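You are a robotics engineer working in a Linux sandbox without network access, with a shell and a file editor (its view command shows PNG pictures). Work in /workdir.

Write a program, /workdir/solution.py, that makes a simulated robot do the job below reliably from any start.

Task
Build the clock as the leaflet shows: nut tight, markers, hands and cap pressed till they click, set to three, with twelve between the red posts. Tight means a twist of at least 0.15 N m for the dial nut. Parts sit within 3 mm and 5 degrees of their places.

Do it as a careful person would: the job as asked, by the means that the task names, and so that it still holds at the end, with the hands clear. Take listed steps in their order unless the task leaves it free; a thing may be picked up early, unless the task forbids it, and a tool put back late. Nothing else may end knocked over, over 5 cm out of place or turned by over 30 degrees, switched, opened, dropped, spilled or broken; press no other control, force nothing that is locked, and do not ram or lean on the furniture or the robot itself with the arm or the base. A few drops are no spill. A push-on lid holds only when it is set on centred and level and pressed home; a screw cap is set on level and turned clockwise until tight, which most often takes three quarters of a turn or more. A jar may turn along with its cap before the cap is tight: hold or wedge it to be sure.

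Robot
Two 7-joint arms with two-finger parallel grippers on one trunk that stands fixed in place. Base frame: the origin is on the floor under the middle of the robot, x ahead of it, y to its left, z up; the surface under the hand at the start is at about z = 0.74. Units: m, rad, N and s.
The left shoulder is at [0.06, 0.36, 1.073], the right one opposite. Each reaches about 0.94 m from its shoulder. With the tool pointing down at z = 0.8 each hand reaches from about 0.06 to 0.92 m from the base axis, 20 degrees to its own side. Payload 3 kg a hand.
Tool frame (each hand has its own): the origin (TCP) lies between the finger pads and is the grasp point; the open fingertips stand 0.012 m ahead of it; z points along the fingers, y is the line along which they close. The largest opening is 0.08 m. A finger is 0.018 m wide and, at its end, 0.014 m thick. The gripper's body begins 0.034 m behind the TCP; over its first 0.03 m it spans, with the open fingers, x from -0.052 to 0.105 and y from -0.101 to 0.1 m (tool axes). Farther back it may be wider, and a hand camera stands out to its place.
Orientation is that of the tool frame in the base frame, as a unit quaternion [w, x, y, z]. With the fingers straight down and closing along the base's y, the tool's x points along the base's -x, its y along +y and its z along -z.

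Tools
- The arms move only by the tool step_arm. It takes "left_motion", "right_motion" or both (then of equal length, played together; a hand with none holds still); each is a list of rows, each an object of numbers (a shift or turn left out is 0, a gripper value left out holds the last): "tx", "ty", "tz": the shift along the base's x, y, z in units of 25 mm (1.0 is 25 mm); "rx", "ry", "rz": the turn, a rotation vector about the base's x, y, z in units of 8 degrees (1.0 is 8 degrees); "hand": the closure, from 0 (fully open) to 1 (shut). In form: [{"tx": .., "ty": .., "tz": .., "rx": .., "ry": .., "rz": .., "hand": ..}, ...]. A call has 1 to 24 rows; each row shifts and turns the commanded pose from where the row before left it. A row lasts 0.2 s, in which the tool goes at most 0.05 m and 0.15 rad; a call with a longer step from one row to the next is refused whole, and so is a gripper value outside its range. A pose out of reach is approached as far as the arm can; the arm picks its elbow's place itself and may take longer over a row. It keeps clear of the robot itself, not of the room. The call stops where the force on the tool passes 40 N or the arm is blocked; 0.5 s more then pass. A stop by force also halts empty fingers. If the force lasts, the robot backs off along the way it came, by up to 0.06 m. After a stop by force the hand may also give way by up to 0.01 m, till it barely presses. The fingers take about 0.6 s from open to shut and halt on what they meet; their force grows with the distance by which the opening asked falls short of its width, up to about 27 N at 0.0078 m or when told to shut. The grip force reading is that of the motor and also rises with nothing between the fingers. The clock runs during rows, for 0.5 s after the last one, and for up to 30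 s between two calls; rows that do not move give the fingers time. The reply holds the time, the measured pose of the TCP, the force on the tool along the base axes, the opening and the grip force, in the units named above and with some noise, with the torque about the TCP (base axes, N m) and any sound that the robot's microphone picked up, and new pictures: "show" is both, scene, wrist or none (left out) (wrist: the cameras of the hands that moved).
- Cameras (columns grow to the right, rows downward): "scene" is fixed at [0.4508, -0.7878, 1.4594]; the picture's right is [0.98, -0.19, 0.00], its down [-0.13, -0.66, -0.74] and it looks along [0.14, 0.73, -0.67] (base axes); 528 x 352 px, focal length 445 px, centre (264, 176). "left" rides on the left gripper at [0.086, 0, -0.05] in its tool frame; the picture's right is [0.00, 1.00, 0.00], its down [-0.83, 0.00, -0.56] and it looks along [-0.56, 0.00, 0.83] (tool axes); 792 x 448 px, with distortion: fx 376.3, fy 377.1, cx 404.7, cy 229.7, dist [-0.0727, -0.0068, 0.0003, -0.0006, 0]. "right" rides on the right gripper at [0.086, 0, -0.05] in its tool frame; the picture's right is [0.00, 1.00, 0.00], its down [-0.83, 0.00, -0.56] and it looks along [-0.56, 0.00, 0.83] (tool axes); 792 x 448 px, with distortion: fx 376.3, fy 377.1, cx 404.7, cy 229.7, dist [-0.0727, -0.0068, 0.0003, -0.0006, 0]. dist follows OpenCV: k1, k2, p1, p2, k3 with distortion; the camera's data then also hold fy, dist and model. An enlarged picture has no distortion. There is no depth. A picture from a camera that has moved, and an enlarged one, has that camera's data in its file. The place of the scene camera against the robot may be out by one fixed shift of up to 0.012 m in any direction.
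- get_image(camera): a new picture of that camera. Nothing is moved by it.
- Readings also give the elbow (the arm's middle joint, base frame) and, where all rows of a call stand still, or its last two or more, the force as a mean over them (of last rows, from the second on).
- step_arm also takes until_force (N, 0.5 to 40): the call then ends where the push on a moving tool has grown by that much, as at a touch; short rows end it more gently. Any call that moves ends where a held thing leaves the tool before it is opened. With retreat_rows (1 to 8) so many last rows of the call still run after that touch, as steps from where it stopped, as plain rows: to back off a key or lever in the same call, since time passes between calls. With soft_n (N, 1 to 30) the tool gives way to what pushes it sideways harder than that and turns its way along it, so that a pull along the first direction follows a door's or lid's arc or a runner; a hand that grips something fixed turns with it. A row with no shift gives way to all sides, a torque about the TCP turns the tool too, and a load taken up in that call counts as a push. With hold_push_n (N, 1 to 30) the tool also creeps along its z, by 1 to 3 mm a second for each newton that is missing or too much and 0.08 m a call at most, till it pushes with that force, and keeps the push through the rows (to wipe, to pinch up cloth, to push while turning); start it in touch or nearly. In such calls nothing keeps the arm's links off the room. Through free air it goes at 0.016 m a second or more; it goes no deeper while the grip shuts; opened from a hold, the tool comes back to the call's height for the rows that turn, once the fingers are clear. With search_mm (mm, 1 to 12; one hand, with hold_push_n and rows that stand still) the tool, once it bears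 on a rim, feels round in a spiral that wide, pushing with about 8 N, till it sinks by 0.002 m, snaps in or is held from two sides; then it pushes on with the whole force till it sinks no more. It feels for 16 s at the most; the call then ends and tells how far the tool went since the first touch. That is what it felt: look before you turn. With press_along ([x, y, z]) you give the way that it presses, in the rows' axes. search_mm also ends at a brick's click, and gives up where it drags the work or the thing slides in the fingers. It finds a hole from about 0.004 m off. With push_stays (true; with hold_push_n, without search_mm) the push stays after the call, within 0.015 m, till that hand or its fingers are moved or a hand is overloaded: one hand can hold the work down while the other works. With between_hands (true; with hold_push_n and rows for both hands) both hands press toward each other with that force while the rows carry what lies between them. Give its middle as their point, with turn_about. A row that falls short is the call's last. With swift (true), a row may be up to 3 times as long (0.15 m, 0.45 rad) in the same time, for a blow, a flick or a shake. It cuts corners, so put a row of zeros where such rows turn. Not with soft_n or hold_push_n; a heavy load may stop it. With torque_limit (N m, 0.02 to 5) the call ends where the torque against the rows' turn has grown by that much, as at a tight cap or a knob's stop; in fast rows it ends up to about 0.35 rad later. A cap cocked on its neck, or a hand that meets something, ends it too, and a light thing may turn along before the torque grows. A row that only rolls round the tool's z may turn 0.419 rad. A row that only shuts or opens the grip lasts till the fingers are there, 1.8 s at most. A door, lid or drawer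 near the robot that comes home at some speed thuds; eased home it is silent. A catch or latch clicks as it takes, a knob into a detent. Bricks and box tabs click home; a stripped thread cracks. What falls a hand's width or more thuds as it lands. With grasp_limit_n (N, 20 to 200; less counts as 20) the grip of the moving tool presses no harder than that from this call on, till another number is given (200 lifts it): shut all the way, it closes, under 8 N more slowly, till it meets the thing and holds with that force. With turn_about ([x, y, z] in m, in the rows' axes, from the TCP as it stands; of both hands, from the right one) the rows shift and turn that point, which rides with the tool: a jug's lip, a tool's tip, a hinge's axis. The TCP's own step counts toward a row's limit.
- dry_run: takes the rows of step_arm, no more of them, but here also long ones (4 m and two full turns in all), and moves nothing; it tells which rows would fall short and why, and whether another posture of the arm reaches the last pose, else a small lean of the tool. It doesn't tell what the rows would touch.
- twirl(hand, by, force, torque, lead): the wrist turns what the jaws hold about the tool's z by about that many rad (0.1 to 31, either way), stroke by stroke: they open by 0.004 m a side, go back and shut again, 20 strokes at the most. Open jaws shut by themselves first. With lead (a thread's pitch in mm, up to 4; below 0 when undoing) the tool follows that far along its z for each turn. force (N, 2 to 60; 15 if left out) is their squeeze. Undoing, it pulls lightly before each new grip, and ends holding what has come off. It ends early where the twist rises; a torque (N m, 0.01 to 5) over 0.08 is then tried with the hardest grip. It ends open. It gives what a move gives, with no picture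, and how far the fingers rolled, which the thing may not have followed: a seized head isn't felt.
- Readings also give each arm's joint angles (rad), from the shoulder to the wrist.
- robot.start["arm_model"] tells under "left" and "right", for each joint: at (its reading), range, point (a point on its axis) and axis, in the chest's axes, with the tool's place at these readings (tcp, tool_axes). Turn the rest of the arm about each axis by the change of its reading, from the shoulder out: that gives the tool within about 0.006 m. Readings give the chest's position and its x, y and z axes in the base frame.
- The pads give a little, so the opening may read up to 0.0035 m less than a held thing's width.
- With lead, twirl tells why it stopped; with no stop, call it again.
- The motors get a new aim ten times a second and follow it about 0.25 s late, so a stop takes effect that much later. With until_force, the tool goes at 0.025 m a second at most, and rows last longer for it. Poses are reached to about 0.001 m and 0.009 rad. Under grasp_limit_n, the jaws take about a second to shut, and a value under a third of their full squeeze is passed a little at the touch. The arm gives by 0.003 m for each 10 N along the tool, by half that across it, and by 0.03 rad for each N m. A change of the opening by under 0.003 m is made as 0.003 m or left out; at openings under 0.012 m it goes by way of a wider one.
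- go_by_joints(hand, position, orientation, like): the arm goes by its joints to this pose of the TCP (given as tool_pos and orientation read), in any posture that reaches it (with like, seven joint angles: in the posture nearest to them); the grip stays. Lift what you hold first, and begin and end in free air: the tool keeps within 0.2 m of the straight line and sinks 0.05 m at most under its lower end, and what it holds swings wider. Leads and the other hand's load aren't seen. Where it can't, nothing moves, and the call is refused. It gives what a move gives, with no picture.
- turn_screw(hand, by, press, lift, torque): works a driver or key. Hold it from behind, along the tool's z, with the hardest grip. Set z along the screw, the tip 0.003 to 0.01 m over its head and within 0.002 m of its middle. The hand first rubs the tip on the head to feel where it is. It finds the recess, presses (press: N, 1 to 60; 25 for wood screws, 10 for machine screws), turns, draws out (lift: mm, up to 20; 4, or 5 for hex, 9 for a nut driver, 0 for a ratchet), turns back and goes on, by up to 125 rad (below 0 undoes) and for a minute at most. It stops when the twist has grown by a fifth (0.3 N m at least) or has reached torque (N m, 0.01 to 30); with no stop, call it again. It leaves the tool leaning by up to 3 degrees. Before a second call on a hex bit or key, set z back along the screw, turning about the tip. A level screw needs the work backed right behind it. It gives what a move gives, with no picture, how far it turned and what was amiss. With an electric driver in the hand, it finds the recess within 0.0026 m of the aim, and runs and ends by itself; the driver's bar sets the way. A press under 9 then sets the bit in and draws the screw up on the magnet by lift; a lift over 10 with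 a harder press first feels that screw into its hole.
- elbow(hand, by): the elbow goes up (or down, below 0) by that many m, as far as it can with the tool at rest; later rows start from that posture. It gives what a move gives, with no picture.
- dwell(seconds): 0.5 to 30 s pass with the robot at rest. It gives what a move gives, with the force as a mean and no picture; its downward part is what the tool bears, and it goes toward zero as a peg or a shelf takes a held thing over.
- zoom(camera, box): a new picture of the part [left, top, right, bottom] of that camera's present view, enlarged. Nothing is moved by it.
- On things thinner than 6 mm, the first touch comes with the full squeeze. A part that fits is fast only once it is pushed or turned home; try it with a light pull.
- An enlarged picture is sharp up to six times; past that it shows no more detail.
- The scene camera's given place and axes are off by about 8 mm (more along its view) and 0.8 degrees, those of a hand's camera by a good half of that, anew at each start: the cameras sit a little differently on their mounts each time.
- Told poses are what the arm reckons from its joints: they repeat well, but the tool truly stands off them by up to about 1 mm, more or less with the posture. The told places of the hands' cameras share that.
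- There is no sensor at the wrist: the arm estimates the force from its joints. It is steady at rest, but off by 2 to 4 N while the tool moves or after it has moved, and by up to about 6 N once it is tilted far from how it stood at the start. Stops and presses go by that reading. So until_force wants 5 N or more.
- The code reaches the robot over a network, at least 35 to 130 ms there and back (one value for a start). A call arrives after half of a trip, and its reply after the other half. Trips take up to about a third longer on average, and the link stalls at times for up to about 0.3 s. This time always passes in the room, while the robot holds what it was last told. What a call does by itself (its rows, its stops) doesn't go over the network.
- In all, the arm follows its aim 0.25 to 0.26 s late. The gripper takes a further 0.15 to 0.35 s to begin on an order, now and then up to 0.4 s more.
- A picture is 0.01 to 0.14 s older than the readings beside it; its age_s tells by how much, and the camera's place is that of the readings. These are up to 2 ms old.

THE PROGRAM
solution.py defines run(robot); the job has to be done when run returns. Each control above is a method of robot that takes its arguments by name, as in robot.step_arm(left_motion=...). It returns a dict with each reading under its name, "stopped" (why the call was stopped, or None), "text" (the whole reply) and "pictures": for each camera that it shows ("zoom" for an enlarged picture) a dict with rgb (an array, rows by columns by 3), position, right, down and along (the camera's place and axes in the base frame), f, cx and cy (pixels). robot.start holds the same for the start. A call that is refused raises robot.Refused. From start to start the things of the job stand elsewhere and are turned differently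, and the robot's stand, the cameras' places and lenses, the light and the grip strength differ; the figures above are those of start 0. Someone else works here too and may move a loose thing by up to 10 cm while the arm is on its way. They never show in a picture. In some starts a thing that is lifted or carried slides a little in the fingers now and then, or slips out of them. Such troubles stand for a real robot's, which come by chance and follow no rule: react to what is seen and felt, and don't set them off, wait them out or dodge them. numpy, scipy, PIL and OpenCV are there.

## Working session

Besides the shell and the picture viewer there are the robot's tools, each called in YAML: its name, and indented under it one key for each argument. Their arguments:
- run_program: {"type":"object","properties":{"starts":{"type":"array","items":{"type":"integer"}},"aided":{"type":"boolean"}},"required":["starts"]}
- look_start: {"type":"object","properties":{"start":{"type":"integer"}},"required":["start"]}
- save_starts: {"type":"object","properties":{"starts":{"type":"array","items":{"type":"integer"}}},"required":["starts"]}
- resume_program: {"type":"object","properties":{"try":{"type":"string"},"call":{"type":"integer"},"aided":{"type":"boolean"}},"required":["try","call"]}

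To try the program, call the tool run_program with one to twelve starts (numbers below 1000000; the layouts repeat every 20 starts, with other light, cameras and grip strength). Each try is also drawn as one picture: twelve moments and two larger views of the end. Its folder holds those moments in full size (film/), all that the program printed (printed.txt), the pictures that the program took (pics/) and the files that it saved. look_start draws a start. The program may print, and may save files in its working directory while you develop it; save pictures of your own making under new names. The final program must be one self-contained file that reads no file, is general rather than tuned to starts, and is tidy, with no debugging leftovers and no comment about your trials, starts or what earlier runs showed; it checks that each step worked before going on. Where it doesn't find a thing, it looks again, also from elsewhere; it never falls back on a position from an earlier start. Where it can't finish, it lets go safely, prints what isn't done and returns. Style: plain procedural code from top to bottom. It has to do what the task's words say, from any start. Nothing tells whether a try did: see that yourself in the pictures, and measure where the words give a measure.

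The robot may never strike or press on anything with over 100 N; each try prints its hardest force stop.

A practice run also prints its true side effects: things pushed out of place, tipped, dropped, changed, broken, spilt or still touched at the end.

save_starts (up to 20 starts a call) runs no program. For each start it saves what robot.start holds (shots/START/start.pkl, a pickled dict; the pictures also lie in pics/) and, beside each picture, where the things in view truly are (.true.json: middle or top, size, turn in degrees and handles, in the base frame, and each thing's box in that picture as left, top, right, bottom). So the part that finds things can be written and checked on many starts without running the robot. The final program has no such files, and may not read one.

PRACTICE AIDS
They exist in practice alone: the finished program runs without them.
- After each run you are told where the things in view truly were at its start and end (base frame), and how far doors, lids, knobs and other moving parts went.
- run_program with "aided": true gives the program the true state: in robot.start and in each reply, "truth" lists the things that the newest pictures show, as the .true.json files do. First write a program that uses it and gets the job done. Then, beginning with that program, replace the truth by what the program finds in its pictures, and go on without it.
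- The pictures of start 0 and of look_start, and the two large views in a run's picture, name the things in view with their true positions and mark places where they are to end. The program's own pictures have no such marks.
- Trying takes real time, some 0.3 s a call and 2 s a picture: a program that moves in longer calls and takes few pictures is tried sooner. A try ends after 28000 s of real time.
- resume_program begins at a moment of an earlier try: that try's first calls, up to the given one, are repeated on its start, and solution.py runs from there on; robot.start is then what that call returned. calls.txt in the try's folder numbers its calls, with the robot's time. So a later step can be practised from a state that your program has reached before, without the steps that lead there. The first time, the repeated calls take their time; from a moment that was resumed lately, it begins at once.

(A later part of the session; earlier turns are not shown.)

```bash
cd /workdir; ls dev runs; wc -l dev/*.py; cat dev/build.sh dev/hook.py dev/l.sh dev/m.py
```

```text
dev:
ba.py
build.sh
collect.py
data.py
geo.py
hook.py
l.sh
lib0.py
m.py
mont.py
p1_base.py
p2_vision.py
p3_find.py
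p4_handle.py
p5_movement.py
p6_parts.py
p7_panel.py
p9_run.py
t1.py
t2.py
t3.py
t4.py
t5.py
t6.py
t7.py
util.py

runs:
002_start0
003_start0
004_start0
005_start0
006_start0
007_start1
007_start10
007_start14
007_start18
007_start3
007_start4
008_start0
008_start14
008_start9
009_start14
010_start14
011_start14
012_start14
   26 dev/ba.py
   29 dev/collect.py
   57 dev/data.py
   68 dev/geo.py
   71 dev/hook.py
   41 dev/lib0.py
   10 dev/m.py
   12 dev/mont.py
  343 dev/p1_base.py
  270 dev/p2_vision.py
  145 dev/p3_find.py
  150 dev/p4_handle.py
  108 dev/p5_movement.py
  111 dev/p6_parts.py
  140 dev/p7_panel.py
    8 dev/p9_run.py
   16 dev/t1.py
   12 dev/t2.py
   36 dev/t3.py
   30 dev/t4.py
    8 dev/t5.py
   18 dev/t6.py
   13 dev/t7.py
   11 dev/util.py
 1733 total
#!/bin/bash
# usage: build.sh [LAST] [RESUME_DIR STEP]
cd /workdir
R=None; [ -n "$2" ] && R="('$2',$3)"
{ cat dev/p[0-9]*.py; [ -f dev/x.py ] && cat dev/x.py; echo; echo "LAST=${1:-None}; RESUME=$R; VERBOSE=${V:-0}; KEEP=${K:-1}"; cat dev/hook.py; } > solution.py
python3 -m pyflakes solution.py 2>/dev/null | grep -v "redefinition\|imported but" ; python3 -m py_compile solution.py
[ -n "$2" ] && grep "== step $3 " runs/$2/log.txt
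true


# ================= DEV HOOK =================
import pickle as _pk, os as _os, time as _time, traceback as _tb, builtins as _bi, re as _re
_log = open('log.txt', 'w')
np.set_printoptions(suppress=True, precision=2, linewidth=200)
def print(*a):
    _bi.print(*a, file=_log, flush=True)
class _Rob:
    def __init__(s, r): s.r = r; s.n = 0; s.ey = 0; s.h = 'left'; s.start = r.start; s.Refused = r.Refused
    def __getattr__(s, name):
        f = getattr(s.r, name)
        def g(**k):
            s.n += 1
            rep = f(**k)
            if name != 'zoom':
                h = k.get('hand') or ('left' if 'left_motion' in k else 'right' if 'right_motion' in k else getattr(s, 'h', 'left')); s.h = h
                opts = {a: b for a, b in k.items() if not a.endswith('_motion')}
                s.ey = max(s.ey, rep['left_elbow'][1]); opts = {a: b for a, b in opts.items() if a not in ('hand', 'position', 'orientation', 'like')}
                if name == 'go_by_joints': opts = np.array(rep[h + '_joint angles'])
                rows = k.get(h + '_motion', [])
                extra = ' '.join(l for l in rep['text'].split('\n') if not _re.match(r'(left_|right_|time|chest|\w+ joints allow)', l))
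                hs = HANDS if 'left_motion' in k and 'right_motion' in k or name == 'dwell' and getattr(W, 'two', 0) else [h]
                if name != 'dwell' or VERBOSE: print(f"  #{s.n} t{rep['time']:.0f} {name} {len(rows)}{rows[0] if len(rows)==1 and 'hand' in rows[0] else ''} {opts if len(opts) else ''}", *[f"{h[0]} {np.array(rep[h+'_tool_pos'])*1000} F{np.round(rep[h+'_contact_force'],0)} w{rep[h+'_grip_width']*1000:.1f}" for h in hs], extra[:400])
            return rep
        return g
_fit, _cv, _wv, _pics = fit, close_view, wide_view, []
def _flush():
    while _pics:
        n, v = _pics.pop(0)
        im = np.clip(np.exp(v.shade) - 16, 0, 255).astype('u1')[..., ::-1].copy()
        im[v.clear == 0] = im[v.clear == 0] * 0.75 + 20
        for k, (o, p, seen) in enumerate(list(v.marks.values())[-14:]):
            for q in traced(v, o, p)[1]:
                if np.abs(q).max() < 5000: cv2.circle(im, (int(q[0] * 16), int(q[1] * 16)), 20, (255, 255, 0) if seen > .6 else (0, 0, 255), -1, cv2.LINE_AA, 4)
            if k < 4: cv2.putText(im, f'{seen:.2f}', (5, 60 + 25 * k), 0, .8, (0, 255, 255), 2)
        cv2.putText(im, f'#{n}', (5, 28), 0, 1, (0, 255, 0), 2)
        cv2.imwrite(f'v{n:04d}.jpg', im)
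        if KEEP:
            u = SimpleNamespace(**vars(v)); u.rgb = cv2.imencode('.png', np.clip(np.exp(v.shade) - 15.5, 0, 255).astype('u1'))[1]; u.clear = cv2.imencode('.png', v.clear)[1]
            u.fields = {}; u.marks = {k: m[1:] for k, m in v.marks.items()}; del u.shade; _pk.dump(u, open(f'v{n:04d}.pkl', 'wb'))
def fit(views, outline, pose, doubt, reach=MM):
    p, seen = _fit(views, outline, pose, doubt, reach)
    for v in views:
        if hasattr(v, 'marks'): v.marks[(getattr(getattr(outline, 'func', outline), '__name__', '').replace('case', 'movement'), *np.round(p[:2, 3] * 40))] = (outline, p, seen)
    return p, seen
def _keep(v):
    if len(_pics) > 6: keep = _pics[-5:]; del _pics[-5:]; _flush(); _pics.extend(keep)
    v.marks = {}; _pics.append((W.robot.n, v)); return v
def close_view(*a, **k): return _keep(_cv(*a, **k))
def wide_view(*a, **k): return _keep(_wv(*a, **k))
def _save(i):
    d = {k: v for k, v in vars(W).items() if k != 'robot'}
    d['views'] = [SimpleNamespace(**{**vars(v), 'fields': {}, 'marks': {}, 'shade': v.shade.astype('f2')}) for v in W.views[-6:]]
    _pk.dump((W.robot.n, d), open(f'ck{i}.pkl', 'wb'))
def run(robot):
    rob = _Rob(robot); first = 0; t0 = _time.time()
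    if RESUME:
        first = RESUME[1]; rob.n, d = _pk.load(open(f'/workdir/runs/{RESUME[0]}/ck{first}.pkl', 'rb')); vars(W).update(d); W.robot = rob
        for v in W.views: v.shade = v.shade.astype('f4')
    else:
        begin(rob)
    try:
        for i, (name, step) in list(enumerate(STEPS))[first:LAST]:
            if not W.settled: rest()
            _save(i); print(f'== step {i} {name} call {rob.n} real {_time.time()-t0:.0f} elbow y {rob.ey:.2f}'); rob.ey = 0
            step()
        rest(); _save(i + 1); print(f'== step {i+1} end call {rob.n}')
    except Exception:
        print(_tb.format_exc()[-700:]); _bi.print('FAILED')
    _flush()
#!/bin/bash
# short log of the newest (or given) run
d=${1:+/workdir/runs/$1}; d=${d:-$(ls -td /workdir/runs/*/ | head -1)}; echo $d
cut -c1-${C:-240} $d/log.txt | grep -v "^  #.* step_arm [0-9]*  [lr] [^]]*] F[^]]*] w[0-9.]* *$" | sed 's/np\.\(True\|False\)_/\1/g; s/stopped in row/STOP/; s/the force on the tool changed by as much as asked//'
import sys,cv2,numpy as np,glob
# m.py RUN cols width n1 n2 ... (a-b ranges)
run=sys.argv[1]; cols=int(sys.argv[2]); w=int(sys.argv[3]); fs=[]
allf=sorted(glob.glob(f'/workdir/runs/{run}/v*.jpg'))
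for a in sys.argv[4:]:
    lo,hi=(a.split('-')+[a])[:2]
    fs+=[f for f in allf if int(lo)<=int(f[-8:-4])<=int(hi)]
h=int(w*.5657); ims=[cv2.resize(cv2.imread(f),(w,h),interpolation=cv2.INTER_AREA) for f in fs]
while len(ims)%cols: ims.append(0*ims[0])
cv2.imwrite('/workdir/tmp/a.png',np.vstack([np.hstack(ims[i:i+cols]) for i in range(0,len(ims),cols)]))
```

```bash
cd /workdir; cat dev/p1_base.py dev/p2_vision.py
```

```text
"""Builds the poured clock: movement, rubber washer, panel, brass washer, nut, markers, hands, cap."""
from functools import partial
from types import SimpleNamespace

import cv2
import numpy as np
from scipy.ndimage import gaussian_filter1d, maximum_filter
from scipy.optimize import least_squares
from scipy.spatial.transform import Rotation

MM = 0.001
DEG = np.pi / 180
UP = np.array([0.0, 0.0, 1.0])
HANDS = ("left", "right")

# The robot. A tool pose is (x, y, z, yaw, lean about x, lean about y); yaw 0 has the camera toward the robot.
SIDE = {"left": 1, "right": -1}
TOOL_DOWN = np.diag([-1.0, 1.0, -1.0])
FULL_OPENING = 80 * MM
FINGERTIP = 12 * MM
TABLE_Z = 0.74

# The kit. Heights are above the table unless a name says otherwise.
BOARD = 9 * MM
CASE_HALF, CASE_HEIGHT = 27.5 * MM, 16.5 * MM
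SHAFT = ((4 * MM, 36.8 * MM), (2.35 * MM, 46 * MM), (1.35 * MM, 60 * MM))  # radius, top above the case's foot
HANGER = (46.5 * MM, 8.5 * MM, 2 * MM)  # reach from the shaft, half width, height above the case's foot
POCKET_FLOOR, POCKET_TOP, SEAT, GUIDE_TOP = 34.5 * MM, 39.6 * MM, 54 * MM, 63.5 * MM
POST = (74.2 * MM, 101 * MM)
PANEL_HALF, PANEL_THICKNESS, PANEL_ON_BLOCK = 90 * MM, 6 * MM, 55 * MM
HOLE_CIRCLE = 73 * MM
HOLE_RADIUS = {"large marker": 3.85 * MM, "small marker": 2.62 * MM, "shaft": 4.5 * MM}


def round_part(radius, height, top, grip, tint, bore=0.0, bevel=0.0, pin=0.0, blade=()):
    """Sizes in millimetres. top is the height of its top where it is laid out, grip how far the fingertips reach below that."""
    return SimpleNamespace(radius=radius * MM, height=height * MM, top=top * MM, grip=grip * MM, tint=tint,
                           bore=bore * MM, bevel=bevel * MM, pin=pin * MM, blade=np.array(blade) * MM)


PARTS = {
    "rubber washer": round_part(13, 4, 20, 4.5, "grey", bore=4.4),
    "brass washer": round_part(11, 2, 18, 3.2, "gold", bore=4.4),
    "dial nut": round_part(11, 9, 18, 7, "grey", bore=4.3, bevel=0.7),
    "large marker": round_part(8, 9, 28, 7, "gold", bevel=0.8, pin=5),
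    "small marker": round_part(6, 9, 28, 7, "grey", bevel=0.8, pin=5),
    "hour hand": round_part(7, 8, 17, 6, "gold", bore=2.6, blade=((12, 3.8), (33, 6.5), (46, 0.3))),
    "minute hand": round_part(7, 8, 17, 6, "gold", bore=1.6, blade=((12, 3), (48, 4.5), (66, 0.3))),
    "cap": round_part(6, 9, 18, 7, "red"),
}

W = SimpleNamespace()  # the robot and what is known so far


class Trouble(Exception):
    """A step did not go as planned."""


# ---------------------------------------------------------------- frames

def frame(position=(0, 0, 0), rotation=np.eye(3)):
    result = np.eye(4)
    result[:3, :3], result[:3, 3] = rotation, position
    return result


def turn(vector):
    return Rotation.from_rotvec(vector).as_matrix()


def turn_vector(rotation):
    return Rotation.from_matrix(rotation).as_rotvec()


def upright(position, yaw=0.0):
    return frame(position, turn(yaw * UP))


def nudge(x):
    """The frame for three shifts and a rotation vector."""
    return frame(x[:3], turn(x[3:6]))


def place(pose, points):
    return np.asarray(points, float) @ pose[:3, :3].T + pose[:3, 3]


def inverse(pose):
    return np.linalg.inv(pose)


def heading(angle):
    return np.stack([np.cos(angle), np.sin(angle), np.zeros_like(angle)], -1)


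def bearing(vector):
    return np.arctan2(vector[1], vector[0])


def wrap(angle, period=2 * np.pi):
    return (angle + period / 2) % period - period / 2


def unit(vectors):
    return vectors / np.linalg.norm(vectors, axis=-1, keepdims=True)


def apart(a, b):
    """Level distance between two points."""
    return float(np.hypot(a[0] - b[0], a[1] - b[1]))


def tool_frame(pose):
    return frame(pose[:3], turn([pose[4], pose[5], 0]) @ turn(pose[3] * UP) @ TOOL_DOWN)


def tool_pose(tool, near_yaw):
    """The inverse of tool_frame, with the yaw that lies nearest to near_yaw."""
    axis = np.cross(UP, -tool[:3, 2])
    lean = axis / np.sinc(np.arccos(np.clip(-tool[2, 2], -1, 1)) / np.pi)
    yaw = bearing((turn(-lean) @ tool[:3, :3] @ TOOL_DOWN)[:, 0])
    return np.r_[tool[:3, 3], near_yaw + wrap(yaw - near_yaw), lean[:2]]


def pose_at(position, yaw=0.0, pitch=0.0):
    """A tool pose; a pitch above zero makes the camera look more steeply down."""
    return np.r_[position, yaw, pitch * heading(yaw + np.pi / 2)[:2]]


def raised(pose, by):
    return pose + np.r_[0, 0, by, 0, 0, 0]


# ---------------------------------------------------------------- moving

def note(reply):
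    W.reply, W.settled = reply, False
    W.heard += reply["text"].count("click")
    return reply


def reading(hand, name):
    return np.array(W.reply[f"{hand}_{name}"])


def tool_now(hand):
    w, x, y, z = reading(hand, "orientation")
    return frame(reading(hand, "tool_pos"), Rotation.from_quat([x, y, z, w]).as_matrix())


def pose_now(hand):
    return tool_pose(tool_now(hand), W.aim[hand][3])


def opening(hand):
    return float(reading(hand, "grip_width"))


def row(shift=np.zeros(3), spin=np.zeros(3)):
    values = np.r_[np.asarray(shift) / (25 * MM), np.asarray(spin) / (8 * DEG)]
    return dict(zip(("tx", "ty", "tz", "rx", "ry", "rz"), map(float, values)))


def play(paths, **options):
    """Runs the hands through lists of tool poses, one row each. Returns why it was stopped, or None."""
    count = len(next(iter(paths.values())))
    for first in range(0, count, 24):
        motions = {}
        for hand, path in paths.items():
            tools = [tool_frame(pose) for pose in [W.aim[hand], *path[first:first + 24]]]
            motions[hand + "_motion"] = [row(b[:3, 3] - a[:3, 3], turn_vector(b[:3, :3] @ a[:3, :3].T))
                                         for a, b in zip(tools, tools[1:])]
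        stopped = note(W.robot.step_arm(**motions, **options))["stopped"]
        for hand, path in paths.items():
            done = path[first:first + 24]
            W.aim[hand] = np.array(done[len(done) // 2 if stopped else -1])
            if stopped:
                W.aim[hand] = pose_now(hand)
        if stopped:
            return stopped
    return None


def lines(goals, speed):
    """Straight paths from the present aims to the goals, all with the same number of rows."""
    steps = 1
    for hand, goal in goals.items():
        change = goal - W.aim[hand]
        steps = max(steps, np.linalg.norm(change[:3]) / (0.2 * speed),
                    (abs(change[3]) + np.linalg.norm(change[4:])) / 0.14)
    return {hand: list(np.linspace(W.aim[hand], goal, int(np.ceil(steps)) + 1)[1:]) for hand, goal in goals.items()}


def move_hands(goals, speed=0.2):
    """A move through free air. The arm lands up to half a millimetre off its aim, so the aim is averaged."""
    stopped = play(lines(goals, speed))
    if stopped:
        raise Trouble(f"a move was stopped: {stopped}")
    for hand, goal in goals.items():
        error = pose_now(hand) - goal
        if np.linalg.norm(error[:3]) > 6 * MM:
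            W.aim[hand] = goal + error
            raise Trouble(f"the {hand} hand fell short of its goal")
        W.aim[hand] = goal + 0.3 * error


def move(hand, goal, speed=0.2):
    move_hands({hand: goal}, speed)


def set_jaws(hand, width, **options):
    closure = float(np.clip(1 - width / FULL_OPENING, 0, 1))
    note(W.robot.step_arm(**{hand + "_motion": [{"hand": closure}]}, **options))


def rest(seconds=0.5):
    note(W.robot.dwell(seconds=seconds))
    W.settled = True


def shoulder(hand):
    return np.array([0.06, 0.36 * SIDE[hand], 1.073])


def azimuth(hand, pose):
    return bearing(pose[:3] - shoulder(hand))


def spare_reach(hand, pose):
    """How much farther the arm could stretch at this tool pose."""
    axis = tool_frame(pose)[:3, 2]
    offset = pose[:3] - 0.207 * axis - shoulder(hand)
    along = offset @ axis
    return 0.719 - np.hypot(along, np.linalg.norm(offset - along * axis) - 0.088)


def spare_roll(hand, pose):
    """How far the last wrist joint stays from its stops at this tool pose."""
    roll = SIDE[hand] * (pose[3] - azimuth(hand, pose))
    return min(119 * DEG - roll, roll + 209 * DEG)


# ---------------------------------------------------------------- cameras

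def told_camera(picture):
    axes = np.array([picture["right"], picture["down"], picture["along"]]).T
    return frame(picture["position"], Rotation.from_matrix(axes).as_matrix())


def project(view, points):
    seen = (np.asarray(points) - view.camera[:3, 3]) @ view.camera[:3, :3]
    return seen[..., :2] / np.maximum(seen[..., 2:], 1e-3) * view.f + view.centre


def on_level(view, pixels, z):
    """Where the rays through these pixels meet the height z."""
    slopes = (np.asarray(pixels) - view.centre) / view.f
    rays = np.concatenate([slopes, np.ones_like(slopes[..., :1])], -1) @ view.camera[:3, :3].T
    return view.camera[:3, 3] + rays * (z - view.camera[2, 3]) / rays[..., 2:]


def hide(view, corners):
    """Marks the part of a view that a convex body with these corners covers."""
    hull = cv2.convexHull(np.clip(project(view, corners), -2e4, 2e4).astype(np.int32))
    cv2.fillConvexPoly(view.clear, hull, 0)


def make_view(hand, picture, rgb, f, centre, clear):
    """A picture with its calibrated camera, the tool's frame at that moment and the fingers masked."""
    tool = frame(reading(hand, "tool_pos"), (told_camera(picture) @ inverse(W.told_mount[hand]))[:3, :3])
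    view = SimpleNamespace(hand=hand, shade=np.log(rgb.astype(np.float32) + 16), clear=clear, fields={},
                           f=f, centre=np.array(centre), tool=tool, camera=tool @ W.mount[hand])
    half, margin = opening(hand) / 2, W.mount_doubt[hand]
    for side in (-1, 1):
        for sections in (((0.012, 0, 0.014), (-0.006, 0, 0.014)), ((-0.006, 0.005, 0.014), (-0.03, 0.013, 0.03))):
            hide(view, place(tool, [(x * (0.0095 + margin), side * (half + y), z + margin) for x in (-1, 1)
                                    for z, inner, outer in sections for y in (inner - margin, outer + margin)]))
    return view


def enlarge(hand, box):
    if not W.settled:
        rest()
    return W.robot.zoom(camera=hand, box=[float(edge) for edge in box])["pictures"]["zoom"]


def close_view(hand, points, margin):
    """An enlarged picture that holds these points with a margin around them."""
    lens = W.lens[hand]
    seen = place(inverse(tool_now(hand) @ W.mount[hand]), np.atleast_2d(points))
    slopes = seen[:, :2] / seen[:, 2:]
    square = (slopes ** 2).sum(1, keepdims=True).clip(0, 2)
    pixels = slopes * (1 + lens.k1 * square + lens.k2 * square ** 2) * lens.f + lens.centre
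    spread = margin * lens.f / seen[:, 2:] * np.sqrt(1 + square)
    low, high = (pixels - spread).min(0), (pixels + spread).max(0)
    size = lens.size * np.clip(((high - low) / lens.size).max(), 1 / 6, 1)
    corner = np.clip((low + high - size) / 2, 0, lens.size - size)
    picture = enlarge(hand, np.r_[corner, corner + size])
    rgb = picture["rgb"]
    centre = (picture["cx"] - 0.5, picture["cy"] - 0.5)
    return make_view(hand, picture, rgb, picture["f"], centre, np.ones(rgb.shape[:2], np.uint8))


def wide_view(hand):
    """The camera's whole field at twice its resolution, blended from four enlarged pictures."""
    lens = W.lens[hand]
    f, size, centre = 2 * lens.f, tuple(int(n) for n in 2.1 * lens.size), 2.1 * lens.centre
    total, weights = np.zeros((size[1], size[0], 3), np.float32), np.zeros(size[::-1], np.float32)
    for corner in np.array([(0, 0), (0.46, 0), (0, 0.46), (0.46, 0.46)]):
        picture = enlarge(hand, np.r_[corner * lens.size, (corner + 0.54) * lens.size])
        scale = f / picture["f"]
        warp = np.c_[scale * np.eye(2), centre - scale * np.array([picture["cx"] - 0.5, picture["cy"] - 0.5])]
        inside = np.pad(np.ones(np.array(picture["rgb"].shape[:2]) - 4, np.uint8), 2)
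        weight = cv2.warpAffine(cv2.distanceTransform(inside, cv2.DIST_L1, 3), warp, size)
        tile = cv2.warpAffine(picture["rgb"], warp, size).astype(np.float32)
        shared = (weight > 1) & (weights > 1)
        if shared.any():
            tile *= (total[shared] / weights[shared, None]).sum(0) / tile[shared].sum(0)
        total += tile * weight[..., None]
        weights += weight
    rgb = total / np.maximum(weights, 1e-6)[..., None]
    return make_view(hand, picture, rgb, f, centre, (weights > 1).astype(np.uint8))


def viewpoint(hand, target, distance, yaw=0.0, pitch=0.0):
    """The tool pose that has the target in the middle of the hand's picture."""
    pose = pose_at(np.zeros(3), yaw, pitch)
    pose[:3] = target - place(tool_frame(pose) @ W.mount[hand], [0, 0, distance])
    return pose


def begin(robot):
    W.robot, W.heard, W.table, W.views = robot, 0, TABLE_Z, []
    note(robot.start)
    W.aim, W.lens, W.told_mount, W.mount, W.mount_doubt = {}, {}, {}, {}, {}
    for hand in HANDS:
        picture = robot.start["pictures"][hand]
        W.aim[hand] = tool_pose(tool_now(hand), 0.0)
        W.lens[hand] = SimpleNamespace(f=picture["f"], centre=np.array([picture["cx"], picture["cy"]]),
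                                       k1=picture["dist"][0], k2=picture["dist"][1],
                                       size=np.array(picture["rgb"].shape[1::-1], float))
        W.told_mount[hand] = inverse(tool_now(hand)) @ told_camera(picture)
        W.mount[hand], W.mount_doubt[hand] = W.told_mount[hand], 8 * MM


# ---------------------------------------------------------------- outlines
# An outline is a function of the eye's place in a thing's frame. It gives rows of points on the
# thing's visible edges, each followed by the edge's direction.

def ring(radius, z, count=48, centre=(0, 0)):
    angles = (np.arange(count) + 0.5) * 2 * np.pi / count
    return np.c_[radius * heading(angles) + [centre[0], centre[1], z], heading(angles + np.pi / 2)]


def segment(a, b, count=8):
    a, b = np.array(a, float), np.array(b, float)
    return np.c_[np.linspace(a, b, count + 2)[1:-1], np.tile(unit(b - a), (count, 1))]


def carried(pose, edges):
    return np.c_[place(pose, edges[:, :3]), edges[:, 3:] @ pose[:3, :3].T]


def facing(edges, eye):
    """Which points of an anticlockwise level edge have their outer side toward the eye."""
    return (np.cross(edges[:, 3:], UP) * (eye - edges[:, :3])).sum(1) > 0


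def flanks(radius, low, high, eye, count=6):
    """The two straight edges of an upright cylinder."""
    distance = np.hypot(eye[0], eye[1])
    if distance < 2 * radius or distance * (high - low) < 1.2 * MM * np.linalg.norm(eye):
        return np.zeros((0, 6))
    feet = radius * heading(bearing(eye) + np.array([-1, 1]) * np.arccos(radius / distance))
    return np.vstack([segment(foot + low * UP, foot + high * UP, count) for foot in feet])


def round_outline(part, eye):
    """A disc, ring, marker, cap or hub with the middle of its top at the origin."""
    top, foot = ring(part.radius - part.bevel, 0), ring(part.radius, -part.height)
    rim = ring(part.radius - 0.2 * part.bevel, -0.4 * part.bevel)
    edges = [flanks(part.radius, -part.height, -part.bevel, eye), foot[facing(foot, eye)], rim[~facing(rim, eye)]]
    if part.bore:
        edges += [ring(part.bore, 0, 32), top[facing(top, eye)]]
    for a, b in zip(part.blade, part.blade[1:]):
        for side in (-1, 1):
            z = 0.8 * MM - part.height
            edges.append(segment((a[0], side * a[1], z), (b[0], side * b[1], z), 12))
    return np.vstack(edges)


def box_silhouette(half, low, high, eye, count, rounding=0.0):
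    """The level edges of a square box that stand against the background."""
    edges = []
    for angle in np.arange(4) * np.pi / 2:
        slant = np.arctan2(eye @ heading(angle) - half, eye[2] - high)
        x = half - rounding * (1 - np.cos(slant))
        z = (low + rounding if slant > 0 else high - rounding) - rounding * np.sin(slant)
        edges.append(carried(upright((0, 0, 0), angle), segment((x, -0.9 * half, z), (x, 0.9 * half, z), count)))
    return np.vstack(edges)


def shaft_outline(eye, above=0.0):
    """The movement's bush, tube and spindle above a height, with the origin in the middle of the case's foot."""
    edges, low = [], max(above, CASE_HEIGHT)
    for radius, high in SHAFT:
        if high > low + 2 * MM:
            rim = ring(radius, high, 16)
            edges += [flanks(radius, low + 0.5 * MM, high - MM, eye, 10)]
            edges += [rim[facing(rim, eye) != (high == SHAFT[-1][1])]]
            low = high
    return np.vstack(edges)


def case_outline(eye):
    return np.vstack([box_silhouette(CASE_HALF, 0, CASE_HEIGHT, eye, 14, 3.2 * MM), shaft_outline(eye)])


def movement_outline(eye):
    edges = [case_outline(eye)]
    reach, half, z = HANGER
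    if eye[0] > -0.6 * eye[2]:
        edges += [segment((reach, -half, z), (reach, half, z))]
        edges += [segment((reach - 10 * MM, y, z), (reach, y, z), 5) for y in (-half, half)]
    return np.vstack(edges)


def hole_places():
    """The twelve marker holes in the panel's frame."""
    return HOLE_CIRCLE * heading(np.arange(12) * np.pi / 6)


def hole_kind(hour):
    return "small marker" if hour % 3 else "large marker"


def hole_outline(kind, eye):
    return ring(HOLE_RADIUS[kind], 0, 24)


def panel_outline(eye):
    edges = [ring(HOLE_RADIUS[hole_kind(hour)], 0, 12, centre) for hour, centre in enumerate(hole_places())]
    edges.append(ring(HOLE_RADIUS["shaft"], 0, 12))
    edges.append(box_silhouette(PANEL_HALF, -PANEL_THICKNESS, 0, eye, 20))
    return np.vstack(edges)


def cradle_outline(eye):
    """The tops of the posts' guides and of the pocket's walls; the red posts stand toward +x."""
    edges = []
    for angle in np.arange(4) * np.pi / 2:
        side = []
        for y in (-1, 1):
            side += [segment((x, y * POST[0], GUIDE_TOP), (x, y * 91 * MM, GUIDE_TOP), 6) for x in (93.8 * MM, POST[1])]
            side += [segment((x, y * 12 * MM, POCKET_TOP), (x, y * 28 * MM, POCKET_TOP), 5) for x in (30.4 * MM, 36 * MM)]
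            side += [segment((POST[0], y * POST[0], SEAT), (POST[0], y * 88 * MM, SEAT), 4)]
        edges.append(carried(upright((0, 0, 0), angle), np.vstack(side)))
    return np.vstack(edges)


# ---------------------------------------------------------------- matching outlines to pictures

def lookup(image, pixels, outside=0):
    """An image's values at these pixels, without interpolation."""
    x, y = np.rint(pixels[..., 0]).astype(int), np.rint(pixels[..., 1]).astype(int)
    inside = (x >= 0) & (y >= 0) & (x < image.shape[1]) & (y < image.shape[0])
    values = image[y.clip(0, image.shape[0] - 1), x.clip(0, image.shape[1] - 1)]
    return np.where(inside.reshape(inside.shape + (1,) * (image.ndim - 2)), values, outside)


def edge_field(shade, clear):
    """At each pixel a complex number: its size tells how surely there is an edge, its angle twice the normal's."""
    smooth = cv2.GaussianBlur(shade, (0, 0), 0.8)
    gx, gy = (cv2.Sobel(smooth, -1, *order) / 8 for order in ((1, 0), (0, 1)))
    field = ((gx * gx - gy * gy).sum(2) + 2j * (gx * gy).sum(2)) / ((gx * gx + gy * gy).sum(2) + 0.004)
    return field * cv2.erode(clear, np.ones((5, 5), np.uint8))


def pixels_per_metre(view, point):
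    return view.f / max((point - view.camera[:3, 3]) @ view.camera[:3, 2], 0.02)


def traced(view, outline, pose):
    """An outline's points in the room, their pixels and the edge's normals in the picture."""
    edges = carried(pose, outline(place(inverse(pose), view.camera[:3, 3])))
    pixels = project(view, edges[:, :3])
    along = project(view, edges[:, :3] + 0.1 * MM * edges[:, 3:]) - pixels
    return edges[:, :3], pixels, unit(along[:, ::-1] * [1, -1] + 1e-12)


def search(views, outline, poses, span, step, axes=np.eye(3)[:2]):
    """Tries each pose on a grid of shifts along two axes. Returns the best pose and its score, at most 1."""
    ticks = np.arange(-span, span + step / 2, step)
    grid = np.stack(np.meshgrid(ticks, ticks), -1).reshape(-1, 2)
    best, best_score = poses[0], -1.0
    for pose in poses:
        scores, seen, count = np.zeros(len(grid)), np.zeros(len(grid)), 0
        for view in views:
            shrink = max(1, int(0.8 * step * pixels_per_metre(view, pose[:3, 3]) + 0.5))
            if shrink not in view.fields:
                height, width = np.array(view.clear.shape) // shrink
                shade = view.shade[:height * shrink, :width * shrink].reshape(height, shrink, width, shrink, 3)
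                clear = view.clear[shrink // 2::shrink, shrink // 2::shrink][:height, :width]
                view.fields[shrink] = edge_field(shade.mean((1, 3)), np.ascontiguousarray(clear))
            points, pixels, normals = traced(view, outline, pose)
            rates = np.stack([(project(view, points + MM * axis) - pixels) / MM for axis in axes])
            moved = (pixels + np.tensordot(grid, rates, 1) + 0.5) / shrink - 0.5
            field = lookup(view.fields[shrink], moved)
            scores += (field * (normals[:, 0] - 1j * normals[:, 1]) ** 2).real.sum(1)
            seen += (field != 0).sum(1)
            count += len(points)
        scores /= np.maximum(seen, 0.5 * count)
        if scores.max() > best_score:
            best, best_score = frame(grid[scores.argmax()] @ axes) @ pose, scores.max()
    return best, best_score


def nearby_edges(view, pixels, normals, reach):
    """For each pixel: how far along its normal the best edge lies, how sure it is, and whether it is in view."""
    blur = max(0.7, reach / 6)
    step = blur / 2
    offsets = np.arange(-np.ceil(reach / step) - 6, np.ceil(reach / step) + 7) * step
    across = pixels[:, None] + offsets[:, None] * normals[:, None]
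    profile = 0
    for sideways in np.array([-2, -1, 0, 1, 2]) * max(1, blur / 2):
        spots = (across + sideways * normals[:, None, ::-1] * [1, -1]).astype(np.float32)
        profile += np.exp(cv2.remap(view.shade, spots[..., 0], spots[..., 1], cv2.INTER_LINEAR, None, cv2.BORDER_REPLICATE))
    profile /= profile.mean(1, keepdims=True)
    slope = np.linalg.norm(gaussian_filter1d(profile, 2, axis=1, order=1, mode="nearest"), axis=2) * 6
    before, at, after = slope[:, 4:-6], slope[:, 5:-5], slope[:, 6:-4]
    sure = at ** 2 / (at ** 2 + 0.15 ** 2) * ((at >= before) & (at > after))
    rows, best = np.arange(len(pixels)), (sure * np.sqrt(at) * np.exp(-(offsets[5:-5] / reach) ** 2)).argmax(1)
    before, at, after = before[rows, best], at[rows, best], after[rows, best]
    found = offsets[5:-5][best] + step * np.clip(0.5 * (after - before) / (2 * at - before - after + 1e-9), -1, 1)
    return found, sure[rows, best], lookup(view.clear, across[:, 4:-4]).all(1)


def doubts(level=0.0, height=0.0, yaw=0.0, lean=0.0, ray=np.zeros(3), axes=np.eye(3)):
    """Rows of a shift and a turn by which a pose may well be off; ray is one more shift."""
    rows = np.diag([level, level, height, lean, lean, yaw]) @ np.kron(np.eye(2), axes.T)
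    return np.vstack([rows, np.r_[ray, 0, 0, 0]])


def along_ray(view, point, length):
    return length * unit(point - view.camera[:3, 3])


def fit(views, outline, pose, doubt, reach=MM):
    """Fits an outline to the pictures' edges. Returns the pose and the share of the outline that was seen."""
    fitted, x = pose, np.zeros(len(doubt))
    for narrowing in (1, 1, 0.5, 0.5, 0.3, 0.3):
        rows, misses, sures, count = [], [], [], 0
        for view in views:
            window = max(2.0, narrowing * reach * pixels_per_metre(view, fitted[:3, 3]))
            points, pixels, normals = traced(view, outline, fitted)
            found, sure, seen = nearby_edges(view, pixels, normals, window)
            shifts = doubt[:, None, :3] + np.cross(doubt[:, None, 3:], points - fitted[:3, 3])
            rates = ((project(view, points + 0.01 * shifts) - pixels) * normals).sum(2).T / 0.01
            tolerance = max(0.7, window / 4)
            rows.append(rates[seen] / tolerance)
            misses.append(found[seen] / tolerance)
            sures.append(sure[seen])
            count += len(points)
        rows, misses, sures = np.vstack(rows), np.concatenate(misses), np.concatenate(sures)
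        change = np.zeros(len(doubt))
        for _ in range(6):
            weights = 0.3 * sures / (1 + (misses - rows @ change) ** 2) ** 2
            change = np.linalg.solve(rows.T * weights @ rows + np.eye(len(doubt)), rows.T * weights @ misses - x)
        x += change
        shift, spin = (x @ doubt).reshape(2, 3)
        fitted = frame(pose[:3, 3] + shift, turn(spin) @ pose[:3, :3])
    matched = (sures > 0.3) & (np.abs(misses - rows @ change) < 1.8)
    return fitted, matched.sum() / max(len(matched), 0.5 * count)


def colour(view, points):
    """The median colour at these points: brightness, red over green and green over blue, as logarithms."""
    pixels = project(view, points)
    shades = lookup(view.shade, pixels)[lookup(view.clear, pixels) > 0]
    if len(shades) == 0:
        return np.full(3, np.nan)
    return np.median(np.c_[shades.mean(1), shades[:, 0] - shades[:, 1], shades[:, 1] - shades[:, 2]], 0)


def plan_view(view, z, step):
    """The picture as seen from above if all lay at the height z: the points, their shades and which are seen."""
    x, y = np.meshgrid(np.arange(0.2, 0.95, step), np.arange(-0.75, 0.6, step), indexing="ij")
    points = np.stack([x, y, np.full_like(x, z)], -1)
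    pixels = project(view, points).astype(np.float32)
    clear = lookup(view.clear, pixels).astype(np.uint8)
    rows, columns = (np.flatnonzero(clear.any(axis)) for axis in (1, 0))
    window = np.s_[rows[0]:rows[-1] + 1, columns[0]:columns[-1] + 1]
    shade = cv2.remap(view.shade, pixels[window][..., 0], pixels[window][..., 1], cv2.INTER_LINEAR)
    return points[window], shade, np.ascontiguousarray(clear[window])


def peaks(points, scores, least, spacing):
    """The points at a score map's local maxima above a least score, best first."""
    found = (scores == maximum_filter(scores, spacing)) & (scores > least)
    return points[found][np.argsort(-scores[found])]


def circles(view, z, radius, least=0.3):
    """The middles of level circles of this radius at the height z."""
    step = 0.7 * MM
    points, shade, clear = plan_view(view, z, step)
    field = edge_field(shade, clear)
    ticks = np.arange(-int(radius / step) - 3, int(radius / step) + 4)
    spots = ticks[None] + 1j * ticks[:, None]
    weights = np.exp(-0.5 * (np.abs(spots) - radius / step) ** 2 / 0.6)
    kernel = weights * np.exp(2j * np.angle(spots)) / weights.sum()
    scores = sum(cv2.filter2D(np.float32(part(field)), -1, np.float32(part(kernel))) for part in (np.real, np.imag))
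    return peaks(points, scores, least, 11)
```

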